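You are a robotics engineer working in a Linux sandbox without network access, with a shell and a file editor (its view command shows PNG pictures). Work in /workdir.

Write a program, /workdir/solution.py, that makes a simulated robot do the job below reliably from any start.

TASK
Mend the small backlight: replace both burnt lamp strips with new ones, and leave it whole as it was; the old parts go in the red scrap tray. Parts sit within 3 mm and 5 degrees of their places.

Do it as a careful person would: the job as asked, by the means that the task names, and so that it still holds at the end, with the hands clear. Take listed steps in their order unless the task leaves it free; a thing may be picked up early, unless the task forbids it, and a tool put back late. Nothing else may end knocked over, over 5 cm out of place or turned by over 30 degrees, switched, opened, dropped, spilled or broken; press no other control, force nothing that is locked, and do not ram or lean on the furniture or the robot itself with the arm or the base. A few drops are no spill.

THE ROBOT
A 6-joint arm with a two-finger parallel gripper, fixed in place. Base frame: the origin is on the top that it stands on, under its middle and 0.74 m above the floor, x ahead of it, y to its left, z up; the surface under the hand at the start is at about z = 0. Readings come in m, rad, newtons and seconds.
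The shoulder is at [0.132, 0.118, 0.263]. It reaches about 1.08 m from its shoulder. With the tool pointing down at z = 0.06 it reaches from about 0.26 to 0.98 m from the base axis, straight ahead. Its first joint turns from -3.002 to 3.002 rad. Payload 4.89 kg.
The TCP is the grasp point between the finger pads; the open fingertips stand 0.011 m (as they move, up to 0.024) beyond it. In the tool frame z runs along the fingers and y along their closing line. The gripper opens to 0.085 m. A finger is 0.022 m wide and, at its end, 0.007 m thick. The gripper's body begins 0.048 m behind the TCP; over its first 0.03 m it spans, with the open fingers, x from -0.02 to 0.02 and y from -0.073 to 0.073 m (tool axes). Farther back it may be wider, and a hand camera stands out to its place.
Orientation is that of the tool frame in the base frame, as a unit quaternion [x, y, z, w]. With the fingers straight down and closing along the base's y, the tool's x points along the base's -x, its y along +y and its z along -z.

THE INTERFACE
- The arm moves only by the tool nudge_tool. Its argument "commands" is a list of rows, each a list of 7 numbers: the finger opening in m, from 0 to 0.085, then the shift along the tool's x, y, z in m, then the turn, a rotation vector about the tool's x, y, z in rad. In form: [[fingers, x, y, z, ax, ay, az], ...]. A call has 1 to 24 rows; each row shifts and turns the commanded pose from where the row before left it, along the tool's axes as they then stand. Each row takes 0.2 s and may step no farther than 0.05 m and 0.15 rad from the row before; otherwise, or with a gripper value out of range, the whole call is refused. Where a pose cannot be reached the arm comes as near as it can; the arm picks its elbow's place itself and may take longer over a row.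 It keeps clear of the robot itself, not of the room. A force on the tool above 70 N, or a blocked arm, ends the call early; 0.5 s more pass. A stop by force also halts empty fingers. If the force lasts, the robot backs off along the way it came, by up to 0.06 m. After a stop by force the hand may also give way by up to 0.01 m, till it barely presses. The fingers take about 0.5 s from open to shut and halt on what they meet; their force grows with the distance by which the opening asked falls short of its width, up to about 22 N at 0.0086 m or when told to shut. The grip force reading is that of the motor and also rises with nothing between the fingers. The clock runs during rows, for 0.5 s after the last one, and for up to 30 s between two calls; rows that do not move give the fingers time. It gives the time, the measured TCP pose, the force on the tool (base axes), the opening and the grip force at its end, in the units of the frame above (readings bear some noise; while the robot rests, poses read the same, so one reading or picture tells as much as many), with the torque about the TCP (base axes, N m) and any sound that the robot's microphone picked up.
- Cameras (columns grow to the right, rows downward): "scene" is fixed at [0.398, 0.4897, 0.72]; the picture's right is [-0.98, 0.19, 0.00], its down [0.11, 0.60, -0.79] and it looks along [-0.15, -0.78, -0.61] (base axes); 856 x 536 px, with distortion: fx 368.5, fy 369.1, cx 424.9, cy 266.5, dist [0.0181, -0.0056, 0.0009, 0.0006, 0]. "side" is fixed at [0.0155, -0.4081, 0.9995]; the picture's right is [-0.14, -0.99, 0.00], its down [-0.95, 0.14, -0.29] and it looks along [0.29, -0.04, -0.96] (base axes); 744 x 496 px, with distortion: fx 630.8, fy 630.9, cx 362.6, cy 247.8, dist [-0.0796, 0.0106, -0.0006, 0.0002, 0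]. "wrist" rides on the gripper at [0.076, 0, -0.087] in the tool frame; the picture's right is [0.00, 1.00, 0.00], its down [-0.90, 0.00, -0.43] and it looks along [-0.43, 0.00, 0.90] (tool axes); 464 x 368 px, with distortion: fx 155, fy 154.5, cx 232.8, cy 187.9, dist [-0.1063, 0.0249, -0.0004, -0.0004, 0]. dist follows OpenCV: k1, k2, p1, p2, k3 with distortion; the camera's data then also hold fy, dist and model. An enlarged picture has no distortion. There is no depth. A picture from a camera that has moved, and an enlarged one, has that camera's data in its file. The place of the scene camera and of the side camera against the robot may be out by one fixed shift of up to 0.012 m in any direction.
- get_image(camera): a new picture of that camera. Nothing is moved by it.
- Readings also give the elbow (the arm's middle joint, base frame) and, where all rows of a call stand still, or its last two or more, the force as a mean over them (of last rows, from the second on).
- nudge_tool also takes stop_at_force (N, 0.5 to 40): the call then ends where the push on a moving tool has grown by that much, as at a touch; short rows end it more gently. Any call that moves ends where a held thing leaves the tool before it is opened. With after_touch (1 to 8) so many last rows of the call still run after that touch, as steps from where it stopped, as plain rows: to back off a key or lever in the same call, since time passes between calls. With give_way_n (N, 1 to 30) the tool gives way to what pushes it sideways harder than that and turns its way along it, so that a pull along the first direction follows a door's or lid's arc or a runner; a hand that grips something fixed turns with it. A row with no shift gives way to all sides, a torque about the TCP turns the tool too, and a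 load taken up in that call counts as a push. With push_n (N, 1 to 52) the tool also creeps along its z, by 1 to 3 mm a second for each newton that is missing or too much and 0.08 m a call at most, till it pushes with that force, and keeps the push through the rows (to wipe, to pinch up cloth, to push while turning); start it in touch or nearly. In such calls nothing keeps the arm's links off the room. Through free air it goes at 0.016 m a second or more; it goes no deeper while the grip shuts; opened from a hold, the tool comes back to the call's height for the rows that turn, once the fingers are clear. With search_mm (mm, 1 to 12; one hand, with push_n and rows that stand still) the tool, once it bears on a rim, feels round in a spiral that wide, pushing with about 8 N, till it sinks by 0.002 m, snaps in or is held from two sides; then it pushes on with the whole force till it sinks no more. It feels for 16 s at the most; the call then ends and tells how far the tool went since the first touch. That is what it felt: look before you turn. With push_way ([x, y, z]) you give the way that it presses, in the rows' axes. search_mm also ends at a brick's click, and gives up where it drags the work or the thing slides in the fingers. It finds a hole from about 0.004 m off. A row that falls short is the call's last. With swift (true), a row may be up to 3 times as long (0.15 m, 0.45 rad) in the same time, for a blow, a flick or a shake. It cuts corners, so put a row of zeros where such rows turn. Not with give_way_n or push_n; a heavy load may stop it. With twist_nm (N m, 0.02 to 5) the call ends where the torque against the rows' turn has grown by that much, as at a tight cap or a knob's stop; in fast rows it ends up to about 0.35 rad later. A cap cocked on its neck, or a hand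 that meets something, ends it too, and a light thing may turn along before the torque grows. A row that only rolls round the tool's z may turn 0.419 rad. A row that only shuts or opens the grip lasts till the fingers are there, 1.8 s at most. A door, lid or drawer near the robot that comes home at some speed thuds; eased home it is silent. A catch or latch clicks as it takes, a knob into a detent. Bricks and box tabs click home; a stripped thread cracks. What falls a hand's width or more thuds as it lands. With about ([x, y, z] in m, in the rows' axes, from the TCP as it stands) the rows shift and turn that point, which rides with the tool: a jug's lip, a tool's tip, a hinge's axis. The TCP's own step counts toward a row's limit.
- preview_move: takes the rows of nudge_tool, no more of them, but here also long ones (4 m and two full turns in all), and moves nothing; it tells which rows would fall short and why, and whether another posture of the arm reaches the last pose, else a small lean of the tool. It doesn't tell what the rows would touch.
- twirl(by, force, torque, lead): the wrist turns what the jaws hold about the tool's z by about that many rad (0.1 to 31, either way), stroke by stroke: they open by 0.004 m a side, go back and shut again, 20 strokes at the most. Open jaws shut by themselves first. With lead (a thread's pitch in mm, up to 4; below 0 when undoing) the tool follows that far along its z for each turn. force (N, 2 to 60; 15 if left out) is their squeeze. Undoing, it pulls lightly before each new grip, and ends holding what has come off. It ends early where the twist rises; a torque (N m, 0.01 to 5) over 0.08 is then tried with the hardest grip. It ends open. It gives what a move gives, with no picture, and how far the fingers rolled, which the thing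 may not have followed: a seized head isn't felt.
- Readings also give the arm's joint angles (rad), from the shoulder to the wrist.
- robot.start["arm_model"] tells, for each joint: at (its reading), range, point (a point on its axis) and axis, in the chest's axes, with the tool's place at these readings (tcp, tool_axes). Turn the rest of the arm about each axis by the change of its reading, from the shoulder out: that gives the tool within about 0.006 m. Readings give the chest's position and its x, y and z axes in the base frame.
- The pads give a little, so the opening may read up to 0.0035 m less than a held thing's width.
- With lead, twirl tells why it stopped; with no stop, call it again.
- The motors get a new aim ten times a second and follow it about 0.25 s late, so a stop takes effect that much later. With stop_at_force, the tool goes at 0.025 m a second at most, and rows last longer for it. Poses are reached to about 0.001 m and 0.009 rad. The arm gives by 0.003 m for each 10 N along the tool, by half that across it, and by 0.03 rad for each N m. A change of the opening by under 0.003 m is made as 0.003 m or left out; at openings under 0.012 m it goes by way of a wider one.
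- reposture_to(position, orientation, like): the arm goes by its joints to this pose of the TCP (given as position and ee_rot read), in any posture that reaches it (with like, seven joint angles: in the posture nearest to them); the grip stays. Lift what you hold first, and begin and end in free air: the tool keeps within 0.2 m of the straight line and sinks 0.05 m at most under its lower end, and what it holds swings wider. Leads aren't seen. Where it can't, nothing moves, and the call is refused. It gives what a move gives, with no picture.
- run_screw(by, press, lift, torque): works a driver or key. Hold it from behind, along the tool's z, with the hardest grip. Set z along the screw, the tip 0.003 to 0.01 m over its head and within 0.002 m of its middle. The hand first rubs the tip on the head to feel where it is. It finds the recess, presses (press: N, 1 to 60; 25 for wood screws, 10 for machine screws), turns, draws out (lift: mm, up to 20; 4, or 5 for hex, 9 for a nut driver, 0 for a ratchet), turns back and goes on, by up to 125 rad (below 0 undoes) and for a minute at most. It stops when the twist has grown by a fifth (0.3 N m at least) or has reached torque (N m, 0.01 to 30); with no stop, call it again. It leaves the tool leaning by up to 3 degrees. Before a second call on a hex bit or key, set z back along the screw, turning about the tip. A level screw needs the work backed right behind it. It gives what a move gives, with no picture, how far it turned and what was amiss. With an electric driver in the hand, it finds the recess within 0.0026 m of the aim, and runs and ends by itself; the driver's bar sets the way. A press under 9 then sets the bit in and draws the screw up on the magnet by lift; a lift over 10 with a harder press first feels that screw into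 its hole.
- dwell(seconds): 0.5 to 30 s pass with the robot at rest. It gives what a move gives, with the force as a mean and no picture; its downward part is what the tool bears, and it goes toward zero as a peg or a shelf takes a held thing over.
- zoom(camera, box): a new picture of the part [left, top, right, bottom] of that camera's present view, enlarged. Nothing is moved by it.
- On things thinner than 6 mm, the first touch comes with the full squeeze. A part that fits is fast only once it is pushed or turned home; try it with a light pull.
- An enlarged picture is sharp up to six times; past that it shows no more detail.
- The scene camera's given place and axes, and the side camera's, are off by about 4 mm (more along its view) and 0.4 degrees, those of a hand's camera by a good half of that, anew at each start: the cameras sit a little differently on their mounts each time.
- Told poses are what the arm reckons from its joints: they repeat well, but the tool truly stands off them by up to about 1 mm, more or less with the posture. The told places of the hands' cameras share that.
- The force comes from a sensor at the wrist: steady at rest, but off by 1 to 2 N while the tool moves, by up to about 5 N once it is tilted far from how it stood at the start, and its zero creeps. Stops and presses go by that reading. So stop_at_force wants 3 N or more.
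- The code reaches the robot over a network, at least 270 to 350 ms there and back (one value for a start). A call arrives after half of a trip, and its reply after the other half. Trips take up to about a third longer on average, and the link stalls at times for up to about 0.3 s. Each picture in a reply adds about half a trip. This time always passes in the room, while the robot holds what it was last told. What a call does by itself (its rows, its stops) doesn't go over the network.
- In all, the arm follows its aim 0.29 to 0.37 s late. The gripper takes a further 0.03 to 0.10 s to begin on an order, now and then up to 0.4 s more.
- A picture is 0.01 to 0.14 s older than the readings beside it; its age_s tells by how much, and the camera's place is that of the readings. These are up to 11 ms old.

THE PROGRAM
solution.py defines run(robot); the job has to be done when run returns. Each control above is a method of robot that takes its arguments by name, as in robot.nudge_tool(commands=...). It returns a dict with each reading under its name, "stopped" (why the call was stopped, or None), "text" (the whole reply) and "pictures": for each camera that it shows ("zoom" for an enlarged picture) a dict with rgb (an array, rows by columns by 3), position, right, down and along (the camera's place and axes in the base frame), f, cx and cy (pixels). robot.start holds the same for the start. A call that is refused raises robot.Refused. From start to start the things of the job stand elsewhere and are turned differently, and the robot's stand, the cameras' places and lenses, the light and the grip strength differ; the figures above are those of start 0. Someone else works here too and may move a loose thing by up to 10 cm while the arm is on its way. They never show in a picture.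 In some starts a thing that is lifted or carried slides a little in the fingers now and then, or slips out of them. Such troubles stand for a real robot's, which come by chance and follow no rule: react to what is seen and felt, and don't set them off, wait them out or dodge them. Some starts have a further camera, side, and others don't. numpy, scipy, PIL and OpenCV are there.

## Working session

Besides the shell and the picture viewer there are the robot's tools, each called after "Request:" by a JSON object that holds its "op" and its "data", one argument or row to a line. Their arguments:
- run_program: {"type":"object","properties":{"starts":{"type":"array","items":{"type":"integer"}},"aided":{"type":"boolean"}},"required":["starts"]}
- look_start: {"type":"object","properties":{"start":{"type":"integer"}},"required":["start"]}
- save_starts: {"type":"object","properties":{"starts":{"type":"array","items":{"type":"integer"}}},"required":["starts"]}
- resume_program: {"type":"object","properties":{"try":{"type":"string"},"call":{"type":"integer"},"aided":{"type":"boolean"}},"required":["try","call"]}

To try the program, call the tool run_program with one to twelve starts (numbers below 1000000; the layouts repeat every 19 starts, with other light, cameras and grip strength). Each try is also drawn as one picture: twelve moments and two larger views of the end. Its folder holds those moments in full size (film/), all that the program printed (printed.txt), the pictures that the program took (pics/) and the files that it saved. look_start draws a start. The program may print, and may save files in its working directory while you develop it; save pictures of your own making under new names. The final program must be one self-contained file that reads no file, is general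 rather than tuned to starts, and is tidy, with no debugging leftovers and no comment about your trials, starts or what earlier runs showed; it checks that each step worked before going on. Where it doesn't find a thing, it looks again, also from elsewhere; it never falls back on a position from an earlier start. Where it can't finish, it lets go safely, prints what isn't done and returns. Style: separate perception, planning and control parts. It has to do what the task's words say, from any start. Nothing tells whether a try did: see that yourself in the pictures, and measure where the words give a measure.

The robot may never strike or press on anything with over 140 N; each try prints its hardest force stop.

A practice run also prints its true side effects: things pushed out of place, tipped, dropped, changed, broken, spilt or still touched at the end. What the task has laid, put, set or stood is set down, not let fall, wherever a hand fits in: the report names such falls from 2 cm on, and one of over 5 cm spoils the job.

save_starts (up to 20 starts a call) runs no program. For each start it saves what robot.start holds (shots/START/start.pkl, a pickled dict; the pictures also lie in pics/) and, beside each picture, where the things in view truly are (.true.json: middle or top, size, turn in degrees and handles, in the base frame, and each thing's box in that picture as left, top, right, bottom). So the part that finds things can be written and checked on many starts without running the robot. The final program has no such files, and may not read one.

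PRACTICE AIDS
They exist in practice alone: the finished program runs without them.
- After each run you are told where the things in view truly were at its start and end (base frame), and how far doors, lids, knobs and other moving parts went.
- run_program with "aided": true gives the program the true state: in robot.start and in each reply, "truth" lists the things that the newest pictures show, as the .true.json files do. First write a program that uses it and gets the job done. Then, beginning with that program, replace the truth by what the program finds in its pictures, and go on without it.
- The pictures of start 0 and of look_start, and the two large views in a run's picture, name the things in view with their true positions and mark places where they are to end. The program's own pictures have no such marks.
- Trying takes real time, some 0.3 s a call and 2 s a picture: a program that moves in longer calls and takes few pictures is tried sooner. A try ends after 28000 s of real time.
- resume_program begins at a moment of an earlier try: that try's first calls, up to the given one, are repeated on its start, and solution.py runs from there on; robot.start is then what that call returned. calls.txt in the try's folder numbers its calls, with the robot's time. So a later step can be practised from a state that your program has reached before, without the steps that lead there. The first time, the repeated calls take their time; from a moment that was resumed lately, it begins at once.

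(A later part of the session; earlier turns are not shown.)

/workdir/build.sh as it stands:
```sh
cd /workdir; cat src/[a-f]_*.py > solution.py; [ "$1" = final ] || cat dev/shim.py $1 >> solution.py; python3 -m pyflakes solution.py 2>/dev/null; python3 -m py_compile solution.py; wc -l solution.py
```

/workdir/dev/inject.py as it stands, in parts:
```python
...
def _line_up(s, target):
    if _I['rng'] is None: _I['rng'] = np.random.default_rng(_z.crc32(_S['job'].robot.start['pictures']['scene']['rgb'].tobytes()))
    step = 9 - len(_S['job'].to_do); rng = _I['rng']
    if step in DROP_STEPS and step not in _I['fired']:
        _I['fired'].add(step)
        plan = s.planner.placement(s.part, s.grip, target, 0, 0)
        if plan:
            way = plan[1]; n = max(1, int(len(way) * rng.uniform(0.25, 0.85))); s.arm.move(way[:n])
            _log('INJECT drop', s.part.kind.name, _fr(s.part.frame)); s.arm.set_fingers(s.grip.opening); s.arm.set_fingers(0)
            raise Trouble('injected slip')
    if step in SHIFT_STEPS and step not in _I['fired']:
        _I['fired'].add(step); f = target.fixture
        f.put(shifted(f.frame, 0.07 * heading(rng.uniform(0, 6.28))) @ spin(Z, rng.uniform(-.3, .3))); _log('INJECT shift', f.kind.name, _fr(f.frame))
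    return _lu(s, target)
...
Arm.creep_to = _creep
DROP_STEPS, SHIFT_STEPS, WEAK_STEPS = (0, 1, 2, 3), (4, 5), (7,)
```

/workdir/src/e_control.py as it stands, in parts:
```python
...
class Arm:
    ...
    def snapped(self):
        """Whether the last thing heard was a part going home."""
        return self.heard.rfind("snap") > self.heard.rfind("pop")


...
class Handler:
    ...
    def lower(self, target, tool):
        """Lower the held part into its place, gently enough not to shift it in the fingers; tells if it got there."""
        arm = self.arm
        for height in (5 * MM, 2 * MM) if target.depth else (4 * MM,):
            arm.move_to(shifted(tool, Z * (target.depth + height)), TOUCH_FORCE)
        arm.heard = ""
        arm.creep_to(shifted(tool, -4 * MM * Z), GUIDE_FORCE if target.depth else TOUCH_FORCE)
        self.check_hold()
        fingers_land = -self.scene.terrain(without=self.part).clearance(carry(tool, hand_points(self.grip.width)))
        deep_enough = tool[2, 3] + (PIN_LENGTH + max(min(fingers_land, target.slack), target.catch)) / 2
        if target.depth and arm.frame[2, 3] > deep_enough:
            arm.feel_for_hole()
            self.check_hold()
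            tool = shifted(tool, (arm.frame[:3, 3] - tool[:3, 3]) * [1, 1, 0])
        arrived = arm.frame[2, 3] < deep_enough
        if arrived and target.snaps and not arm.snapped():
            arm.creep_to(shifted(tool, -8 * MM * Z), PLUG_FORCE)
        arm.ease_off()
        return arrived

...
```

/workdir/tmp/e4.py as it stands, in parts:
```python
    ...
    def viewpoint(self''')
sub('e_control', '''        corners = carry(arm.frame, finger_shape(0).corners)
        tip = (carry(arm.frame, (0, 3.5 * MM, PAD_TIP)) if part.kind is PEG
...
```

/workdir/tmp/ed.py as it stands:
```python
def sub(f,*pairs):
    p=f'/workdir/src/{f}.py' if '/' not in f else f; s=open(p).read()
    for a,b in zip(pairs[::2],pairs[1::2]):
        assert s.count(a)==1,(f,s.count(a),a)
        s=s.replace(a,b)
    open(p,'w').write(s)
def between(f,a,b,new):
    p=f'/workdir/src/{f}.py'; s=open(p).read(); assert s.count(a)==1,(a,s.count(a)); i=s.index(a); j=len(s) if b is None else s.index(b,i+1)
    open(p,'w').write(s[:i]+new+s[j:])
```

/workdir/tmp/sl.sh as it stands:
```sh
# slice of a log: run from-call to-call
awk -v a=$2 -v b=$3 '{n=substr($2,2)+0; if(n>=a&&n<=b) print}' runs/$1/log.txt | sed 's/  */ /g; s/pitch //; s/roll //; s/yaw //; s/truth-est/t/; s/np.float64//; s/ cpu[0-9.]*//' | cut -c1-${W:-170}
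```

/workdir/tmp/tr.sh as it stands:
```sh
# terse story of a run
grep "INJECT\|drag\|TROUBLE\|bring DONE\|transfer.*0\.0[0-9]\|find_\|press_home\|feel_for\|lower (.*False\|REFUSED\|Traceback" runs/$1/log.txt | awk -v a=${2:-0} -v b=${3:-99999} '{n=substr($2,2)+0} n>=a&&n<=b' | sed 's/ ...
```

```bash
cd /workdir; echo == 301; sh tmp/tr.sh 022_start301 130 | grep -v "find_part$" | cut -c1-115 | uniq -f1 | head -50;  echo == 327; sh tmp/tr.sh 022_start327 330 | grep -v "find_part$" | cut -c1-115 | head -22
```

```text
== 301
#130 INJECT drop burnt strip [86.9 6.6 64.4 | -90.2 0.2 -0.1]
#132 leave !! injected slip
#145 transfer ('burnt strip', 'scrap tray', 144, (0.04, 0.022, '[85.8 6.5 47.6 | 179.9 -0.5 -0.0]'))
#164 bring DONE burnt strip -> scrap tray real 382
#166 transfer ('new strip', 'backlight', 1, ((0.24), 0.018, '[-270.0 25.2 43.7 | -90.0 0.1 0.3]'))
#176 INJECT drop new strip [-198.0 9.4 65.4 | -90.0 -0.1 0.1]
#178 leave !! injected slip
#231 transfer ('new strip', 'backlight', 1, ((0.24), 0.018, '[-330.0 25.4 43.7 | -90.0 0.0 0.2]'))
#252 bring DONE new strip -> backlight real 623
#254 transfer ('peg', 'backlight', 24, (0.15, 0.013, '[-268.5 -108.9 47.2 | -120.1 -15.0 -0.0]'))
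#264 INJECT drop peg [-174.4 -67.6 65.6 | -165.0 0.3 0.0]
#266 leave !! injected slip
#281 transfer ('peg', 'backlight', 36, ((0.89), 0.013, '[-181.1 -68.6 42.2 | -15.5 -33.2 -5.6]'))
#285 transfer ('peg', 'peg block', 48, ((1.17), 0.013, '[19.9 34.7 40.6 | -179.9 -45.0 0.0]'))
#317 transfer ('peg', 'peg block', 48, ((1.17), 0.013, '[15.1 34.1 41.3 | -2.9 30.2 -0.9]'))
#339 transfer ('peg', 'backlight', 24, (0.15, 0.013, '[-269.0 -109.6 46.9 | -120.6 -15.0 0.0]'))
#360 bring DONE peg -> backlight real 851
#362 transfer ('peg', 'peg block', 48, (0.15, 0.013, '[49.1 -52.2 49.5 | -89.7 -15.0 0.0]'))
#370 INJECT shift peg block [-311.6 -180.5 0.3 | -14.5 -0.0 -0.0]
#376 leave !! the peg block is not where it was
#390 feel_for_hole
#395 leave !! a peg is not where it was expected
#402 find_fixture
#414 transfer ('peg', 'peg block', 48, (0.15, 0.013, '[56.4 -48.5 54.1 | -119.8 -5.1 -4.7]'))
#435 bring DONE peg -> peg block real 1037
#437 transfer ('burnt strip', 'scrap tray', 144, ((0.24), 0.018, '[48.5 -0.2 47.0 | -90.0 -0.0 0.0]'))
#446 INJECT shift scrap tray [234.8 -3.0 0.1 | -14.1 -0.0 -0.0]
#446 leave !! a burnt strip cannot be brought to the scrap tray as it is held
#467 transfer ('burnt strip', 'backlight', 96, ((0.24), 0.018, '[-1.9 -0.3 46.1 | -90.3 0.0 0.1]'))
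#495 transfer ('burnt strip', 'backlight', 96, ((0.24), 0.018, '[-2.4 -0.7 45.9 | -89.9 0.1 -0.3]'))
#523 transfer ('burnt strip', 'backlight', 96, ((0.24), 0.018, '[-1.5 -1.5 45.9 | -90.0 -0.0 -0.6]'))
#551 transfer ('burnt strip', 'backlight', 96, ((0.24), 0.018, '[-2.4 -0.7 46.2 | -89.9 -0.1 0.2]'))
#579 transfer ('burnt strip', 'backlight', 96, ((0.24), 0.018, '[-1.1 -0.5 46.1 | -90.0 -0.0 -0.7]'))
#607 transfer ('burnt strip', 'backlight', 96, ((0.24), 0.018, '[-1.9 -1.0 46.1 | -89.8 -0.0 -0.4]'))
#635 transfer ('burnt strip', 'backlight', 96, ((0.24), 0.018, '[-2.6 0.5 46.2 | -90.2 -0.1 -0.2]'))
#663 transfer ('burnt strip', 'backlight', 96, ((0.24), 0.018, '[-2.4 -0.5 46.3 | -90.1 0.0 -0.4]'))
#691 transfer ('burnt strip', 'backlight', 96, ((0.24), 0.018, '[-1.6 -0.9 45.9 | -89.9 -0.1 -0.2]'))
#717 bring !! a burnt strip cannot be brought to the scrap tray as it is held
== 327
#330 leave !! the peg block is not where it was
#334 leave !! the peg block is not where it was
#353 find_fixture
#355 transfer ('peg', 'peg block', 48, (0.04, 0.013, '[50.0 -56.1 48.3 | -90.0 -0.0 -0.0]'))
#359 take !! a peg is not where it was expected
#381 transfer ('peg', 'peg block', 48, ((1.17), 0.013, '[93.7 -54.5 41.0 | -0.8 30.7 -2.8]'))
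#401 bring DONE peg -> peg block real 912
#403 transfer ('burnt strip', 'scrap tray', 144, ((0.41), 0.022, '[44.3 0.1 50.6 | -179.7 15.0 0.0]'))
#411 INJECT shift scrap tray [314.6 -70.3 0.7 | -16.6 0.0 -0.0]
#411 leave !! a burnt strip cannot be brought to the scrap tray as it is held
#432 transfer ('burnt strip', 'backlight', 96, ((0.24), 0.018, '[1.5 0.6 46.4 | -89.7 -0.1 -1.1]'))
#460 transfer ('burnt strip', 'backlight', 96, ((0.24), 0.018, '[0.8 2.9 46.2 | -89.9 -4.8 -0.9]'))
#488 transfer ('burnt strip', 'backlight', 96, ((0.24), 0.018, '[0.8 -0.6 46.1 | -90.2 0.0 -0.5]'))
#516 transfer ('burnt strip', 'backlight', 96, ((0.24), 0.018, '[0.6 0.0 45.9 | -89.7 0.1 -0.9]'))
#544 transfer ('burnt strip', 'backlight', 96, ((0.24), 0.018, '[0.5 1.9 46.0 | -89.6 -4.8 -0.2]'))
#572 transfer ('burnt strip', 'backlight', 96, ((0.24), 0.018, '[0.5 0.0 46.2 | -90.1 -0.1 0.3]'))
#600 transfer ('burnt strip', 'backlight', 96, ((0.24), 0.018, '[1.0 0.3 46.2 | -90.1 -0.0 -0.3]'))
#628 transfer ('burnt strip', 'backlight', 96, ((0.24), 0.018, '[0.7 -0.5 46.1 | -90.1 0.0 -0.3]'))
#656 transfer ('burnt strip', 'backlight', 96, ((0.24), 0.018, '[-0.0 0.0 46.0 | -90.4 0.1 -0.0]'))
#682 bring !! a burnt strip cannot be brought to the scrap tray as it is held
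```

```bash
cd /workdir && echo == 306; sh tmp/tr.sh 022_start306 480 | grep -v "find_part$" | cut -c1-115 | head -40;  echo == 311; sh tmp/tr.sh 022_start311 40 | grep -v "find_part$" | cut -c1-115 | head -60
```

```text
== 306
#485 find_fixture
#487 transfer ('burnt strip', 'scrap tray', 144, ((0.24), 0.018, '[0.9 -1.0 45.8 | -89.5 0.0 -1.0]'))
#506 bring DONE burnt strip -> scrap tray real 1198
#508 transfer ('new strip', 'backlight', 1, ((0.24), 0.018, '[-329.6 24.9 43.8 | -90.0 -0.0 -0.2]'))
#529 bring DONE new strip -> backlight real 1245
#531 transfer ('peg', 'backlight', 24, (0.15, 0.013, '[-268.4 -109.7 47.1 | -120.0 -15.0 -0.0]'))
#545 INJECT weak push
#547 feel_for_hole
#547 INJECT weak push
#558 press_home
#560 leave !! a peg is not where it was expected
#572 transfer ('peg', 'backlight', 24, ((0.5), 0.013, '[43.5 -61.5 55.4 | -135.5 15.8 1.7]'))
#590 INJECT weak push
#592 feel_for_hole
#592 INJECT weak push
#597 leave !! a peg is not where it was expected
#609 transfer ('peg', 'backlight', 24, (0.04, 0.013, '[49.9 -64.4 52.4 | -89.5 14.2 0.4]'))
#623 INJECT weak push
#625 feel_for_hole
#625 INJECT weak push
#636 press_home
#638 leave !! a peg does not sit right
#650 transfer ('peg', 'backlight', 24, (0.15, 0.013, '[43.2 -65.0 53.7 | -122.1 7.1 1.6]'))
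#664 INJECT weak push
#666 feel_for_hole
#666 INJECT weak push
#677 press_home
#679 leave !! a peg does not sit right
#691 transfer ('peg', 'backlight', 24, (0.15, 0.013, '[43.0 -54.7 54.3 | -29.3 -0.5 3.5]'))
#705 INJECT weak push
#707 feel_for_hole
#707 INJECT weak push
#712 leave !! a peg does not sit right
#724 transfer ('peg', 'backlight', 24, (0.15, 0.013, '[42.7 -49.3 53.9 | -44.7 -5.8 0.5]'))
#738 INJECT weak push
#740 feel_for_hole
#740 INJECT weak push
#745 leave !! a peg is not where it was expected
#757 transfer ('peg', 'backlight', 24, (0.15, 0.013, '[54.2 -62.9 54.0 | -59.7 2.9 -0.3]'))
#771 INJECT weak push
== 311
#48 INJECT drop peg [-246.1 -99.8 64.8 | -114.3 0.5 -0.2]
#50 leave !! injected slip
#75 transfer ('peg', 'peg block', 48, ((1.17), 0.013, '[-234.3 -93.5 41.4 | -174.2 0.6 11.3]'))
#95 bring DONE peg -> peg block real 214
#97 transfer ('burnt strip', 'scrap tray', 144, ((0.24), 0.018, '[-150.1 0.5 47.1 | -90.0 -0.0 -0.0]'))
#107 INJECT drop burnt strip [27.9 5.8 64.6 | -90.0 0.1 0.2]
#109 leave !! injected slip
#122 transfer ('burnt strip', 'scrap tray', 144, ((0.34), 0.022, '[22.7 7.4 47.4 | -176.7 -1.4 4.8]'))
#142 bring DONE burnt strip -> scrap tray real 310
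#144 transfer ('new strip', 'backlight', 1, ((0.24), 0.018, '[-269.6 25.7 44.1 | -90.0 0.0 0.2]'))
#154 INJECT drop new strip [-221.5 15.3 64.6 | -90.0 -0.5 0.1]
#156 leave !! injected slip
#183 transfer ('new strip', 'backlight', 1, ((0.32), 0.018, '[-329.0 31.6 46.4 | -89.9 -15.1 -0.2]'))
#204 bring DONE new strip -> backlight real 454
#206 transfer ('peg', 'backlight', 24, ((0.91), 0.013, '[-324.1 -99.9 47.7 | -120.1 -30.0 0.0]'))
#216 INJECT drop peg [-304.9 -102.2 65.8 | -87.6 0.2 -0.0]
#218 leave !! injected slip
#235 transfer ('peg', 'backlight', 24, (0.27, 0.013, '[-304.3 -97.3 55.7 | -105.2 -31.4 3.3]'))
#256 bring DONE peg -> backlight real 542
#258 transfer ('peg', 'peg block', 48, ((0.5), 0.013, '[50.0 -46.8 49.8 | -90.0 -15.0 -0.0]'))
#266 INJECT shift peg block [-302.2 -180.6 0.2 | -11.3 -0.0 -0.0]
#266 leave !! a peg cannot be brought to the peg block as it is held
#266 leave !! a peg cannot be brought to the peg block as it is held
#278 leave !! a peg does not sit right
#290 transfer ('peg', 'backlight', 96, (0.15, 0.013, '[57.4 -54.0 54.7 | -149.9 -1.2 -3.1]'))
#310 leave !! a peg is not where it was expected
#322 transfer ('peg', 'backlight', 96, (0.04, 0.013, '[54.4 -63.4 52.4 | -76.7 14.5 -4.2]'))
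#342 leave !! a peg is not where it was expected
#354 transfer ('peg', 'backlight', 96, (0.15, 0.013, '[56.2 -64.2 54.6 | -58.9 8.2 -1.3]'))
#376 transfer ('peg', 'backlight', 96, (0.04, 0.013, '[49.8 -56.2 48.6 | -89.8 -0.0 0.0]'))
#396 leave !! a peg does not sit right
#408 transfer ('peg', 'backlight', 96, (0.15, 0.013, '[56.1 -51.5 54.3 | -134.5 -1.6 -1.5]'))
#424 feel_for_hole
#429 leave !! a peg is not where it was expected
#441 transfer ('peg', 'backlight', 96, ((0.38), 0.013, '[59.0 -48.3 55.4 | -135.1 -17.1 -1.8]'))
#463 transfer ('peg', 'backlight', 96, (0.04, 0.013, '[50.2 -55.9 47.5 | -89.9 -0.0 0.0]'))
#467 take !! a peg is not where it was expected
#479 transfer ('peg', 'backlight', 96, (0.15, 0.013, '[51.2 -64.4 54.2 | -91.0 3.4 -2.2]'))
#501 transfer ('peg', 'backlight', 96, (0.04, 0.013, '[50.1 -56.4 48.7 | -89.9 -0.0 0.0]'))
#508 take !! the fingers missed a peg
#510 bring !! the fingers missed a peg
```

```bash
cd /workdir && sh tmp/tr.sh 022_start316 600 | grep -v "find_part$" | cut -c1-115 | tail -12; N=$(grep "bring DONE" runs/022_start316/log.txt | tail -1 | sed 's/.*#\([0-9]*\).*/\1/'); W=150 sh tmp/sl.sh 022_start316 $((N-19)) $N
```

```text
#612 find_fixture
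#614 transfer ('burnt strip', 'scrap tray', 144, ((0.24), 0.018, '[0.2 -1.2 45.9 | -90.0 -0.1 -0.1]'))
#633 bring DONE burnt strip -> scrap tray real 1600
#635 transfer ('new strip', 'backlight', 96, ((1.3), 0.022, '[-173.8 10.0 44.1 | 0.2 15.4 0.2]'))
#664 transfer ('new strip', 'backlight', 1, ((0.24), 0.018, '[2.2 0.2 46.2 | 90.0 -0.2 -0.9]'))
#686 bring DONE new strip -> backlight real 1713
#688 transfer ('peg', 'backlight', 24, ((0.5), 0.013, '[-266.4 -104.1 46.6 | -119.7 -15.0 0.0]'))
#702 INJECT weak push
#704 feel_for_hole
#709 bring DONE peg -> backlight real 1769
1293.7 #690 mv15 g21 f- [-266.0 -104.5 82.9 | -119.5 -15.1 -0.1] F [-1.1 0.5 -1.7] w20.8/0 
1293.7 #692 fit130 fixture7 n1 like 0.90 [-300.4 -111.2 -0.3 | -0.3 -0.0 0.0] moved [ 0.4 0.7 -0.3] [ 0. -0. -0.6] 
1293.7 #692 fit131 peg n1 like 0.93 [-270.5 -111.6 20.0 | -105.3 0.0 0.0] moved [ 0.3 -0.1 0.2] [-0. 0. 0.] t [-0.8 0.5 0. ]
1297.0 #693 mv3 g21 f6 [-266.3 -103.5 56.9 | -120.0 -15.1 -0.1] F [-2.3 0.4 -1.6] w20.8/0 
1299.0 #694 mv5 g21 f6 [-266.8 -104.1 46.5 | -120.6 -14.5 0.0] F [-2.1 0.6 -1.7] w20.8/0 
1300.4 #695 mv1 g0 f- [-266.8 -104.1 46.5 | -120.6 -14.5 0.0] F [-2.2 0.6 -1.5] w13.2/40 
1303.4 #696 mv6 g0 f38 [-266.7 -104.0 91.6 | -120.6 -14.5 0.0] F [-2.4 -0.4 -1.7] w13.2/40 
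1303.4 #696 take
1303.4 #697 placement [49.9 -56.6 23.1 | -74.9 -0.0 -0.0]
1307.7 #698 mv14 g0 f- [50.1 -49.0 90.7 | -90.1 -15.3 0.1] F [-1.1 0.2 -2.4] w13.2/39 
1307.7 #700 fit132 peg n1 like 0.92 [50.4 -57.6 64.1 | -75.1 -0.5 -0.0] moved [ 0.1 0.2 -0.1] [-0. -0.2 0. ] t [-1.3 0.4 0.9]
1307.7 #700 fit133 fixture90 n1 like 0.98 [-0.1 -0.2 0.1 | 0.1 -0.0 -0.0] moved [0.1 0.4 0.1] [-0. -0. -0.1] 
1311.3 #701 mv3 g0 f6 [49.8 -47.4 63.0 | -90.1 -14.7 -0.0] F [-0.4 -0.5 -1.8] w13.2/40 
1312.7 #702 mv2 g0 f6 [49.6 -47.5 60.2 | -89.6 -14.7 0.1] F [-1.1 -0.2 -1.7] w13.2/39 
1312.7 #702 INJECT weak push
1314.5 #703 mv12 g0 f3 [49.2 -47.4 56.8 | -89.6 -14.7 0.1] F [-1.2 0.3 -1.3] w12.8/40 stopped in row 5: the force on the tool changed by as much as wa
1324.8 #704 mv2 g0 f- [48.4 -46.8 48.8 | -90.9 -15.9 2.5] F [-0.9 -0.5 5.7] w12.8/40 snap stopped in row 2: it sank and bears again, or is held from t
1324.8 #704 feel_for_hole
1326.0 #705 mv1 g0 f- [48.5 -46.8 48.8 | -90.9 -15.9 2.5] F [-1.2 -0.2 -1.3] w12.8/40 
1326.0 #705 lower (np.True_, '[49.7 -47.8 49.7 | -89.9 -14.8 -0.0]')
1327.3 #706 mv1 g21 f- [48.4 -46.8 48.7 | -90.9 -15.9 2.5] F [-1.1 0.1 -1.8] w21.6/0 
1329.4 #707 mv5 g21 f- [46.6 -46.9 83.7 | -90.9 -15.9 2.5] F [-1.3 -0.1 -2.9] w21.6/0 
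1329.4 #709 fit134 fixture94 n1 like 0.94 [-0.2 -0.1 0.3 | 0.1 -0.0 -0.0] moved [-0.1 0.2 0.3] [-0. -0. 0.] 
1329.4 #709 fit135 peg n1 like 0.76 [49.3 -55.7 23.4 | -74.9 -0.0 0.0] moved [-0.5 -0.5 0.1] [ 0. -0. -0.] t [-1.2 0.3 0.6]
1329.4 #709 leave
1329.4 #709 bring DONE peg -> backlight real 1769
```

```bash
cd /workdir && cat > tmp/e6.py <<'EOF'
import sys; sys.path.insert(0,'tmp')
from ed import *
sub('e_control', "if arrived and target.snaps and not arm.snapped():", "if arrived and target.snaps:")
sub('/workdir/dev/inject.py', "DROP_STEPS, SHIFT_STEPS, WEAK_STEPS = (0, 1, 2, 3), (4, 5), (7,)", "DROP_STEPS, SHIFT_STEPS, WEAK_STEPS = (1, 3, 4, 6), (), ()",
"rng.uniform(0.25, 0.85)", "rng.uniform(0.05, 0.95)")
EOF
python3 tmp/e6.py; sh build.sh dev/inject.py; rm -rf tmp/src_v5; cp -r src tmp/src_v5
```

```text
1933 solution.py
```

Request:
{"op": "run_program", "data": {
  "starts": [342,343,345,347,350,352,355,356],
  "aided": true
}}

```text
start 342: the program ran to its end; ended at 921 s after 535 calls; force stops 1, the hardest at 70 N; side effects: none; picture: runs/023_start342/film.png
truly, at the start (base frame, m): white lamp strip middle [0.401, -0.163, 0.018], turned 55.0 degrees; spacer peg middle [0.236, -0.37, 0.03], turned -90.0 degrees; white lamp strip middle [0.292, -0.47, 0.025], turned -90.0 degrees; spacer peg middle [0.236, -0.47, 0.03], turned -90.0 degrees; white lamp strip middle [0.317, -0.25, 0.022], turned -90.0 degrees; spacer peg middle [0.236, -0.57, 0.03], turned -90.0 degrees; white lamp strip middle [0.292, -0.67, 0.025], turned -90.0 degrees; spacer peg middle [0.236, -0.67, 0.03], turned -90.0 degrees; burnt lamp strip middle [0.292, -0.37, 0.025], turned -90.0 degrees; burnt lamp strip middle [0.292, -0.57, 0.025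], turned -90.0 degrees; scrap tray top [0.292, -0.825, 0.012], turned -90.0 degrees; backlight pan middle [0.292, -0.52, 0.017], turned -90.0 degrees; grey job board middle [0.292, -0.525, 0.01], turned -90.0 degrees; red scrap tray middle [0.292, -0.825, 0.021], turned -90.0 degrees
truly, at the end (base frame, m): white lamp strip middle [0.292, -0.37, 0.025], turned -90.0 degrees; spacer peg middle [0.236, -0.37, 0.029], turned 37.0 degrees; white lamp strip middle [0.292, -0.47, 0.025], turned -90.0 degrees; spacer peg middle [0.236, -0.47, 0.03], turned -90.0 degrees; white lamp strip middle [0.292, -0.57, 0.025], turned -90.0 degrees; spacer peg middle [0.236, -0.57, 0.03], turned -149.0 degrees; white lamp strip middle [0.292, -0.67, 0.025], turned -90.0 degrees; spacer peg middle [0.236, -0.67, 0.03], turned -90.0 degrees; burnt lamp strip middle [0.306, -0.842, 0.021], turned 89.0 degrees; burnt lamp strip middle [0.28, -0.808, 0.022], turned -90.0 degrees; scrap tray top [0.292, -0.825, 0.012], turned -90.0 degrees; red scrap tray middle [0.292, -0.825, 0.021], turned -90.0 degrees; backlight pan middle [0.292, -0.52, 0.017], turned -90.0 degrees; grey job board middle [0.292, -0.525, 0.01], turned -90.0 degrees; leaflet middle [0.556, -0.575, 0.133], turned -90.0 degrees
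truly, parts that move: brown mailer right inner wall turns from 90 (shut) to 0 (open) degrees: 0 at the start, 0 to 0 on the way, 0 at the end
The backlight is mended.

start 343: the program ran to its end; ended at 1321 s after 1403 calls; force stops 0; side effects: none; picture: runs/023_start343/film.png
truly, at the start (base frame, m): white lamp strip middle [0.292, -0.125, 0.01], turned 104.0 degrees; spacer peg middle [0.136, -0.37, 0.03], turned -90.0 degrees; white lamp strip middle [0.192, -0.47, 0.025], turned -90.0 degrees; spacer peg middle [0.136, -0.47, 0.03], turned -90.0 degrees; white lamp strip middle [0.217, -0.25, 0.022], turned -90.0 degrees; spacer peg middle [0.136, -0.57, 0.03], turned -90.0 degrees; white lamp strip middle [0.192, -0.67, 0.025], turned -90.0 degrees; spacer peg middle [0.136, -0.67, 0.03], turned -90.0 degrees; burnt lamp strip middle [0.192, -0.37, 0.025], turned -90.0 degrees; burnt lamp strip middle [0.192, -0.57, 0.025], turned -90.0 degrees; scrap tray top [0.192, -0.825, 0.012], turned -90.0 degrees; backlight pan middle [0.192, -0.52, 0.017], turned -90.0 degrees; grey job board middle [0.192, -0.525, 0.01], turned -90.0 degrees; red scrap tray middle [0.192, -0.825, 0.021], turned -90.0 degrees
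truly, at the end (base frame, m): white lamp strip middle [0.192, -0.57, 0.025], turned -90.0 degrees; spacer peg middle [0.136, -0.37, 0.029], turned 130.0 degrees; white lamp strip middle [0.192, -0.47, 0.025], turned -90.0 degrees; spacer peg middle [0.136, -0.47, 0.03], turned -90.0 degrees; white lamp strip middle [0.192, -0.37, 0.025], turned -90.0 degrees; spacer peg middle [0.136, -0.57, 0.029], turned -153.0 degrees; white lamp strip middle [0.192, -0.67, 0.025], turned -90.0 degrees; spacer peg middle [0.136, -0.67, 0.03], turned -90.0 degrees; burnt lamp strip middle [0.206, -0.842, 0.022], turned -90.0 degrees; burnt lamp strip middle [0.179, -0.806, 0.022], turned -90.0 degrees; scrap tray top [0.192, -0.825, 0.012], turned -90.0 degrees; red scrap tray middle [0.192, -0.825, 0.021], turned -90.0 degrees; backlight pan middle [0.192, -0.52, 0.017], turned -90.0 degrees; grey job board middle [0.192, -0.525, 0.01], turned -90.0 degrees; leaflet middle [0.481, -0.583, 0.133], turned -89.0 degrees
truly, parts that move: brown mailer right lid wing turns from 90 (shut) to 0 (open) degrees: 0 at the start, 0 to 0 on the way, 0 at the end
The backlight is mended.

start 345: the program ran to its end; ended at 799 s after 438 calls; force stops 0; side effects: none; picture: runs/023_start345/film.png
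truly, at the start (base frame, m): white lamp strip middle [0.288, 0.161, 0.022], turned -45.0 degrees; spacer peg middle [0.358, -0.024, 0.03], turned -45.0 degrees; white lamp strip middle [0.468, -0.055, 0.025], turned -45.0 degrees; spacer peg middle [0.429, -0.095, 0.03], turned -45.0 degrees; white lamp strip middle [0.33, 0.118, 0.022], turned -45.0 degrees; spacer peg middle [0.499, -0.165, 0.03], turned -45.0 degrees; white lamp strip middle [0.61, -0.197, 0.025], turned -45.0 degrees; spacer peg middle [0.57, -0.236, 0.03], turned -45.0 degrees; burnt lamp strip middle [0.397, 0.016, 0.025], turned -45.0 degrees; burnt lamp strip middle [0.539, -0.126, 0.025], turned -45.0 degrees; scrap tray top [0.719, -0.306, 0.012], turned -45.0 degrees; backlight pan middle [0.503, -0.091, 0.017], turned -45.0 degrees; grey job board middle [0.507, -0.094, 0.01], turned -45.0 degrees; red scrap tray middle [0.719, -0.306, 0.021], turned -45.0 degrees; leaflet middle [0.687, 0.133, 0.133], turned -46.0 degrees
truly, at the end (base frame, m): white lamp strip middle [0.539, -0.126, 0.025], turned -45.0 degrees; spacer peg middle [0.358, -0.024, 0.03], turned -80.0 degrees; white lamp strip middle [0.468, -0.055, 0.025], turned -45.0 degrees; spacer peg middle [0.429, -0.095, 0.03], turned -45.0 degrees; white lamp strip middle [0.397, 0.016, 0.025], turned -45.0 degrees; spacer peg middle [0.499, -0.165, 0.029], turned -179.0 degrees; white lamp strip middle [0.61, -0.197, 0.025], turned -45.0 degrees; spacer peg middle [0.57, -0.236, 0.03], turned -45.0 degrees; burnt lamp strip middle [0.715, -0.284, 0.021], turned -44.0 degrees; burnt lamp strip middle [0.742, -0.31, 0.022], turned -45.0 degrees; scrap tray top [0.719, -0.306, 0.012], turned -45.0 degrees; red scrap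 tray middle [0.719, -0.306, 0.021], turned -45.0 degrees; backlight pan middle [0.503, -0.09, 0.017], turned -45.0 degrees; grey job board middle [0.507, -0.094, 0.01], turned -45.0 degrees
truly, parts that move: brown mailer right inner wall turns from 90 (shut) to 0 (open) degrees: 0 at the start, 0 to 0 on the way, 0 at the end; brown mailer right wall top turns from 90 (shut) to 0 (open) degrees: 0 at the start, 0 to 0 on the way, 0 at the end
The backlight is mended.

start 347: the program ran to its end; ended at 507 s after 317 calls; force stops 0; side effects: none; picture: runs/023_start347/film.png
truly, at the start (base frame, m): white lamp strip middle [0.344, -0.108, 0.018], turned 92.0 degrees; spacer peg middle [0.236, -0.32, 0.03], turned -90.0 degrees; white lamp strip middle [0.292, -0.42, 0.025], turned -90.0 degrees; spacer peg middle [0.236, -0.42, 0.03], turned -90.0 degrees; white lamp strip middle [0.317, -0.2, 0.022], turned -90.0 degrees; spacer peg middle [0.236, -0.52, 0.03], turned -90.0 degrees; white lamp strip middle [0.292, -0.62, 0.025], turned -90.0 degrees; spacer peg middle [0.236, -0.62, 0.03], turned -90.0 degrees; burnt lamp strip middle [0.292, -0.32, 0.025], turned -90.0 degrees; burnt lamp strip middle [0.292, -0.52, 0.025], turned -90.0 degrees; scrap tray top [0.292, -0.775, 0.012], turned -90.0 degrees; backlight pan middle [0.292, -0.47, 0.017], turned -90.0 degrees; grey job board middle [0.292, -0.475, 0.01], turned -90.0 degrees; leaflet middle [0.57, -0.48, 0.133], turned -92.0 degrees
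truly, at the end (base frame, m): white lamp strip middle [0.292, -0.32, 0.025], turned -90.0 degrees; spacer peg middle [0.236, -0.32, 0.03], turned -112.0 degrees; white lamp strip middle [0.292, -0.42, 0.025], turned -90.0 degrees; spacer peg middle [0.236, -0.42, 0.03], turned -90.0 degrees; white lamp strip middle [0.292, -0.52, 0.025], turned -90.0 degrees; spacer peg middle [0.236, -0.52, 0.029], turned -90.0 degrees; white lamp strip middle [0.292, -0.62, 0.025], turned -90.0 degrees; spacer peg middle [0.236, -0.62, 0.03], turned -90.0 degrees; burnt lamp strip middle [0.305, -0.76, 0.021], turned -88.0 degrees; burnt lamp strip middle [0.279, -0.793, 0.022], turned -90.0 degrees; scrap tray top [0.292, -0.775, 0.012], turned -90.0 degrees; red scrap tray middle [0.292, -0.775, 0.021], turned -90.0 degrees; backlight pan middle [0.292, -0.47, 0.017], turned -90.0 degrees; grey job board middle [0.292, -0.475, 0.01], turned -90.0 degrees
The backlight is mended.

start 350: the program ran to its end; ended at 687 s after 413 calls; force stops 0; side effects: none; picture: runs/023_start350/film.png
truly, at the start (base frame, m): white lamp strip middle [0.863, -0.315, 0.01], turned -163.0 degrees; spacer peg middle [0.63, -0.236, 0.03], turned 180.0 degrees; white lamp strip middle [0.53, -0.292, 0.025], turned 180.0 degrees; spacer peg middle [0.53, -0.236, 0.03], turned 180.0 degrees; white lamp strip middle [0.75, -0.317, 0.022], turned 180.0 degrees; spacer peg middle [0.43, -0.236, 0.03], turned 180.0 degrees; white lamp strip middle [0.33, -0.292, 0.025], turned 180.0 degrees; spacer peg middle [0.33, -0.236, 0.03], turned 180.0 degrees; burnt lamp strip middle [0.63, -0.292, 0.025], turned 180.0 degrees; burnt lamp strip middle [0.43, -0.292, 0.025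], turned 180.0 degrees; scrap tray top [0.175, -0.292, 0.012], turned 180.0 degrees; red scrap tray middle [0.175, -0.292, 0.021], turned 180.0 degrees; leaflet middle [0.514, -0.554, 0.133], turned 176.0 degrees; backlight pan middle [0.48, -0.292, 0.017], turned 180.0 degrees; grey job board middle [0.475, -0.292, 0.01], turned 180.0 degrees
truly, at the end (base frame, m): white lamp strip middle [0.63, -0.292, 0.025], turned -180.0 degrees; spacer peg middle [0.63, -0.236, 0.029], turned 176.0 degrees; white lamp strip middle [0.53, -0.292, 0.025], turned 180.0 degrees; spacer peg middle [0.53, -0.236, 0.03], turned 180.0 degrees; white lamp strip middle [0.43, -0.292, 0.025], turned 180.0 degrees; spacer peg middle [0.43, -0.236, 0.029], turned 86.0 degrees; white lamp strip middle [0.33, -0.292, 0.025], turned 180.0 degrees; spacer peg middle [0.33, -0.236, 0.03], turned 180.0 degrees; burnt lamp strip middle [0.193, -0.306, 0.022], turned 180.0 degrees; burnt lamp strip middle [0.166, -0.305, 0.021], turned 0.0 degrees; scrap tray top [0.175, -0.292, 0.012], turned 180.0 degrees; red scrap tray middle [0.175, -0.292, 0.021], turned 180.0 degrees; backlight pan middle [0.48, -0.292, 0.017], turned 180.0 degrees; grey job board middle [0.475, -0.292, 0.01], turned 180.0 degrees; leaflet middle [0.514, -0.554, 0.133], turned 176.0 degrees
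The backlight is mended.

start 352: the program ran to its end; ended at 956 s after 564 calls; force stops 0; side effects: none; picture: runs/023_start352/film.png
truly, at the start (base frame, m): white lamp strip middle [0.3, -0.153, 0.018], turned -102.0 degrees; spacer peg middle [0.236, -0.37, 0.03], turned -90.0 degrees; white lamp strip middle [0.292, -0.47, 0.025], turned -90.0 degrees; spacer peg middle [0.236, -0.47, 0.03], turned -90.0 degrees; white lamp strip middle [0.361, -0.22, 0.018], turned 81.0 degrees; spacer peg middle [0.236, -0.57, 0.03], turned -90.0 degrees; white lamp strip middle [0.292, -0.67, 0.025], turned -90.0 degrees; spacer peg middle [0.236, -0.67, 0.03], turned -90.0 degrees; burnt lamp strip middle [0.292, -0.37, 0.025], turned -90.0 degrees; burnt lamp strip middle [0.292, -0.57, 0.025], turned -90.0 degrees; scrap tray top [0.292, -0.825, 0.012], turned -90.0 degrees; leaflet middle [0.575, -0.495, 0.133], turned -92.0 degrees
truly, at the end (base frame, m): white lamp strip middle [0.292, -0.57, 0.025], turned -90.0 degrees; spacer peg middle [0.236, -0.37, 0.029], turned 119.0 degrees; white lamp strip middle [0.292, -0.47, 0.025], turned -90.0 degrees; spacer peg middle [0.236, -0.47, 0.03], turned -90.0 degrees; white lamp strip middle [0.292, -0.37, 0.025], turned -90.0 degrees; spacer peg middle [0.236, -0.57, 0.029], turned 38.0 degrees; white lamp strip middle [0.292, -0.67, 0.025], turned -90.0 degrees; spacer peg middle [0.236, -0.67, 0.03], turned -90.0 degrees; burnt lamp strip middle [0.306, -0.843, 0.022], turned -90.0 degrees; burnt lamp strip middle [0.28, -0.807, 0.022], turned -90.0 degrees; scrap tray top [0.292, -0.825, 0.012], turned -90.0 degrees; red scrap tray middle [0.292, -0.825, 0.021], turned -90.0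 degrees; backlight pan middle [0.292, -0.52, 0.017], turned -90.0 degrees; grey job board middle [0.292, -0.525, 0.01], turned -90.0 degrees; leaflet middle [0.575, -0.495, 0.133], turned -92.0 degrees
truly, parts that move: brown mailer right inner wall turns from 90 (shut) to 0 (open) degrees: 0 at the start, 0 to 0 on the way, 0 at the end; brown mailer right wall top turns from 90 (shut) to 0 (open) degrees: 0 at the start, 0 to 0 on the way, 0 at the end; brown mailer right back ear turns from 90 (shut) to 0 (open) degrees: 0 at the start, 0 to 0 on the way, 0 at the end; brown mailer right outer wall turns from 90 (shut) to 0 (open) degrees: -0 at the start, -0 to -0 on the way, -0 at the end
The backlight is mended.

start 355: the program ran to its end; ended at 730 s after 427 calls; force stops 0; side effects: none; picture: runs/023_start355/film.png
truly, at the start (base frame, m): white lamp strip middle [0.343, -0.141, 0.014], turned 50.0 degrees; spacer peg middle [0.236, -0.37, 0.03], turned -90.0 degrees; white lamp strip middle [0.292, -0.47, 0.025], turned -90.0 degrees; spacer peg middle [0.236, -0.47, 0.03], turned -90.0 degrees; white lamp strip middle [0.317, -0.25, 0.022], turned -90.0 degrees; spacer peg middle [0.236, -0.57, 0.03], turned -90.0 degrees; white lamp strip middle [0.292, -0.67, 0.025], turned -90.0 degrees; spacer peg middle [0.236, -0.67, 0.03], turned -90.0 degrees; burnt lamp strip middle [0.292, -0.37, 0.025], turned -90.0 degrees; burnt lamp strip middle [0.292, -0.57, 0.025], turned -90.0 degrees; scrap tray top [0.292, -0.825, 0.012], turned -90.0 degrees
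truly, at the end (base frame, m): white lamp strip middle [0.292, -0.57, 0.025], turned -90.0 degrees; spacer peg middle [0.236, -0.37, 0.029], turned -119.0 degrees; white lamp strip middle [0.292, -0.47, 0.025], turned -90.0 degrees; spacer peg middle [0.236, -0.47, 0.03], turned -90.0 degrees; white lamp strip middle [0.292, -0.37, 0.025], turned -90.0 degrees; spacer peg middle [0.236, -0.57, 0.029], turned 31.0 degrees; white lamp strip middle [0.292, -0.67, 0.025], turned -90.0 degrees; spacer peg middle [0.236, -0.67, 0.03], turned -90.0 degrees; burnt lamp strip middle [0.307, -0.843, 0.022], turned -90.0 degrees; burnt lamp strip middle [0.281, -0.807, 0.022], turned -90.0 degrees; scrap tray top [0.292, -0.825, 0.012], turned -90.0 degrees; red scrap tray middle [0.292, -0.825, 0.021], turned -90.0 degrees; backlight pan middle [0.292, -0.52, 0.017], turned -90.0 degrees; grey job board middle [0.292, -0.525, 0.01], turned -90.0 degrees; leaflet middle [0.583, -0.583, 0.133], turned -91.0 degrees
The backlight is mended.

start 356: the program ran to its end; ended at 846 s after 487 calls; force stops 0; side effects: none; picture: runs/023_start356/film.png
truly, at the start (base frame, m): white lamp strip middle [0.856, -0.289, 0.015], turned -137.0 degrees; spacer peg middle [0.63, -0.236, 0.03], turned -180.0 degrees; white lamp strip middle [0.53, -0.292, 0.025], turned -180.0 degrees; spacer peg middle [0.53, -0.236, 0.03], turned -180.0 degrees; white lamp strip middle [0.75, -0.317, 0.022], turned 180.0 degrees; spacer peg middle [0.43, -0.236, 0.03], turned -180.0 degrees; white lamp strip middle [0.33, -0.292, 0.025], turned -180.0 degrees; spacer peg middle [0.33, -0.236, 0.03], turned -180.0 degrees; burnt lamp strip middle [0.63, -0.292, 0.025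], turned -180.0 degrees; burnt lamp strip middle [0.43, -0.292, 0.025], turned -180.0 degrees; scrap tray top [0.175, -0.292, 0.012], turned -180.0 degrees
truly, at the end (base frame, m): white lamp strip middle [0.43, -0.292, 0.025], turned 180.0 degrees; spacer peg middle [0.63, -0.236, 0.029], turned -178.0 degrees; white lamp strip middle [0.53, -0.292, 0.025], turned 180.0 degrees; spacer peg middle [0.53, -0.236, 0.03], turned 180.0 degrees; white lamp strip middle [0.63, -0.292, 0.025], turned -180.0 degrees; spacer peg middle [0.43, -0.236, 0.029], turned -118.0 degrees; white lamp strip middle [0.33, -0.292, 0.025], turned 180.0 degrees; spacer peg middle [0.33, -0.236, 0.03], turned 180.0 degrees; burnt lamp strip middle [0.191, -0.279, 0.022], turned 180.0 degrees; burnt lamp strip middle [0.161, -0.304, 0.021], turned 0.0 degrees; scrap tray top [0.175, -0.292, 0.012], turned 180.0 degrees; red scrap tray middle [0.175, -0.292, 0.021], turned 180.0 degrees; backlight pan middle [0.48, -0.292, 0.017], turned 180.0 degrees; leaflet middle [0.45, -0.54, 0.133], turned -180.0 degrees; grey job board middle [0.475, -0.292, 0.01], turned 180.0 degrees
The backlight is mended.
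```

```bash
cd /workdir; N=$(grep -n "stopped in row" runs/023_start342/log.txt | grep -v "changed by as much\|it sank" | head -1 | sed 's/.*#\([0-9]*\).*/\1/'); echo $N; W=210 sh tmp/sl.sh 023_start342 $((N-14)) $((N+6)) | grep -v "None)"; grep -h "TROUBLE" runs/023_*/log.txt | sed 's/^ *[0-9.]* #[0-9]* *//; s/in row [0-9]*//' | cut -c1-110 | sort | uniq -c | sort -rn; grep -c " drag" runs/023_*/log.txt | tr '\n' ' '
```

```text
216
 339.2 #202 mv10 g85 f- [-198.1 14.2 106.8 | -179.7 -0.2 0.2] F [0.5 0. 0.1] w85.3/0 
 339.2 #202 look_from
 339.2 #203 fit034 peg n76 like 0.97 [-317.5 -57.2 14.2 | -179.8 89.0 -103.0] moved [ 0.4 -1.5 -3.9] [-10.1 -0.2 -0.5] t [-0.1 1.6 -0.2]
 339.2 #203 find_part
 339.2 #205 transfer ('peg', 'backlight', 36, ((3.16), 0.03, '[-303.3 -61.2 35.1 | -166.6 -45.9 -0.3]'))
 339.2 #207 preview: would fall short: row 19, 20, 21, 22, 23, 24 (row 19: the arm would meet the robot's body; short by 0.01 m and 0.175 rad; no clear posture reaches the last pose
 339.2 #208 preview: would fall short: row 20, 21, 22, 23, 24 (row 20: the arm would meet the robot's body; short by 0.009 m and 0.0 rad; no clear posture reaches the last pose from
 339.2 #209 transfer ('peg', 'peg block', 48, ((1.17), 0.013000000000000001, '[21.4 35.3 40.3 | 180.0 -45.0 -0.0]'))
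 358.3 #211 mv10 g38 f- [-303.1 -60.9 72.9 | -166.5 -45.8 -0.3] F [1.4 0.8 1.9] w37.4/0 
 358.3 #213 fit035 peg n1 like 0.97 [-318.3 -57.3 14.3 | 169.2 89.4 -114.0] moved [ 0. -0.8 -0.1] [0. 0. 0.3] t [-0.1 0.8 -0.2]
 361.6 #214 mv3 g38 f6 [-304.5 -61.7 44.9 | -166.5 -45.8 -0.3] F [1.3 0.6 2.3] w37.4/0 
 363.7 #215 mv5 g38 f6 [-303.9 -61.2 35.4 | -166.5 -45.8 -0.3] F [1.5 0.3 1.9] w37.4/0 
 364.9 #216 mv1 g0 f- [-303.1 -61.9 35.7 | -166.9 -45.9 -0.3] F [ 1.2 -2.9 7.7] w22.0/31 stopped in row 1: the force on the tool passed its limit at 70 N (the 
 364.9 #216 take TROUBLE the fingers missed a peg
 366.3 #217 mv1 g30 f- [-303.0 -61.8 35.7 | -167.2 -45.6 0.2] F [1.6 1. 2.2] w31.0/0 
 368.6 #218 mv6 g30 f- [-303.1 -61.9 81.3 | -167.2 -45.6 0.2] F [1.7 0.7 1.4] w31.0/0 
 368.6 #218 get_clear
 372.7 #220 mv11 g85 f- [-263.1 -13.8 107.2 | -135.2 0.1 -0.0] F [-0.2 -0.4 0. ] w85.3/0 
 372.7 #220 look_from
     32 leave TROUBLE injected slip
      7 take TROUBLE the fingers missed a peg
      3 leave TROUBLE a peg is not where it was expected
      1 take TROUBLE the arm did not arrive (stopped : the force on the tool changed by as much as was asked; the comm
      1 take TROUBLE a peg is not where it was expected
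      1 take TROUBLE a new strip is not where it was expected
      1 take TROUBLE a new strip has been moved
      1 lower TROUBLE the arm did not arrive (stopped : the held thing left the tool; the commanded pose is now the me
      1 leave TROUBLE the arm did not arrive (stopped : the held thing left the tool; the commanded pose is now the me
runs/023_start342/log.txt:0 runs/023_start343/log.txt:0 runs/023_start345/log.txt:4 runs/023_start347/log.txt:0 runs/023_start350/log.txt:0 runs/023_start352/log.txt:0 runs/023_start355/log.txt:0 runs/023_start356/log.txt:0 
```

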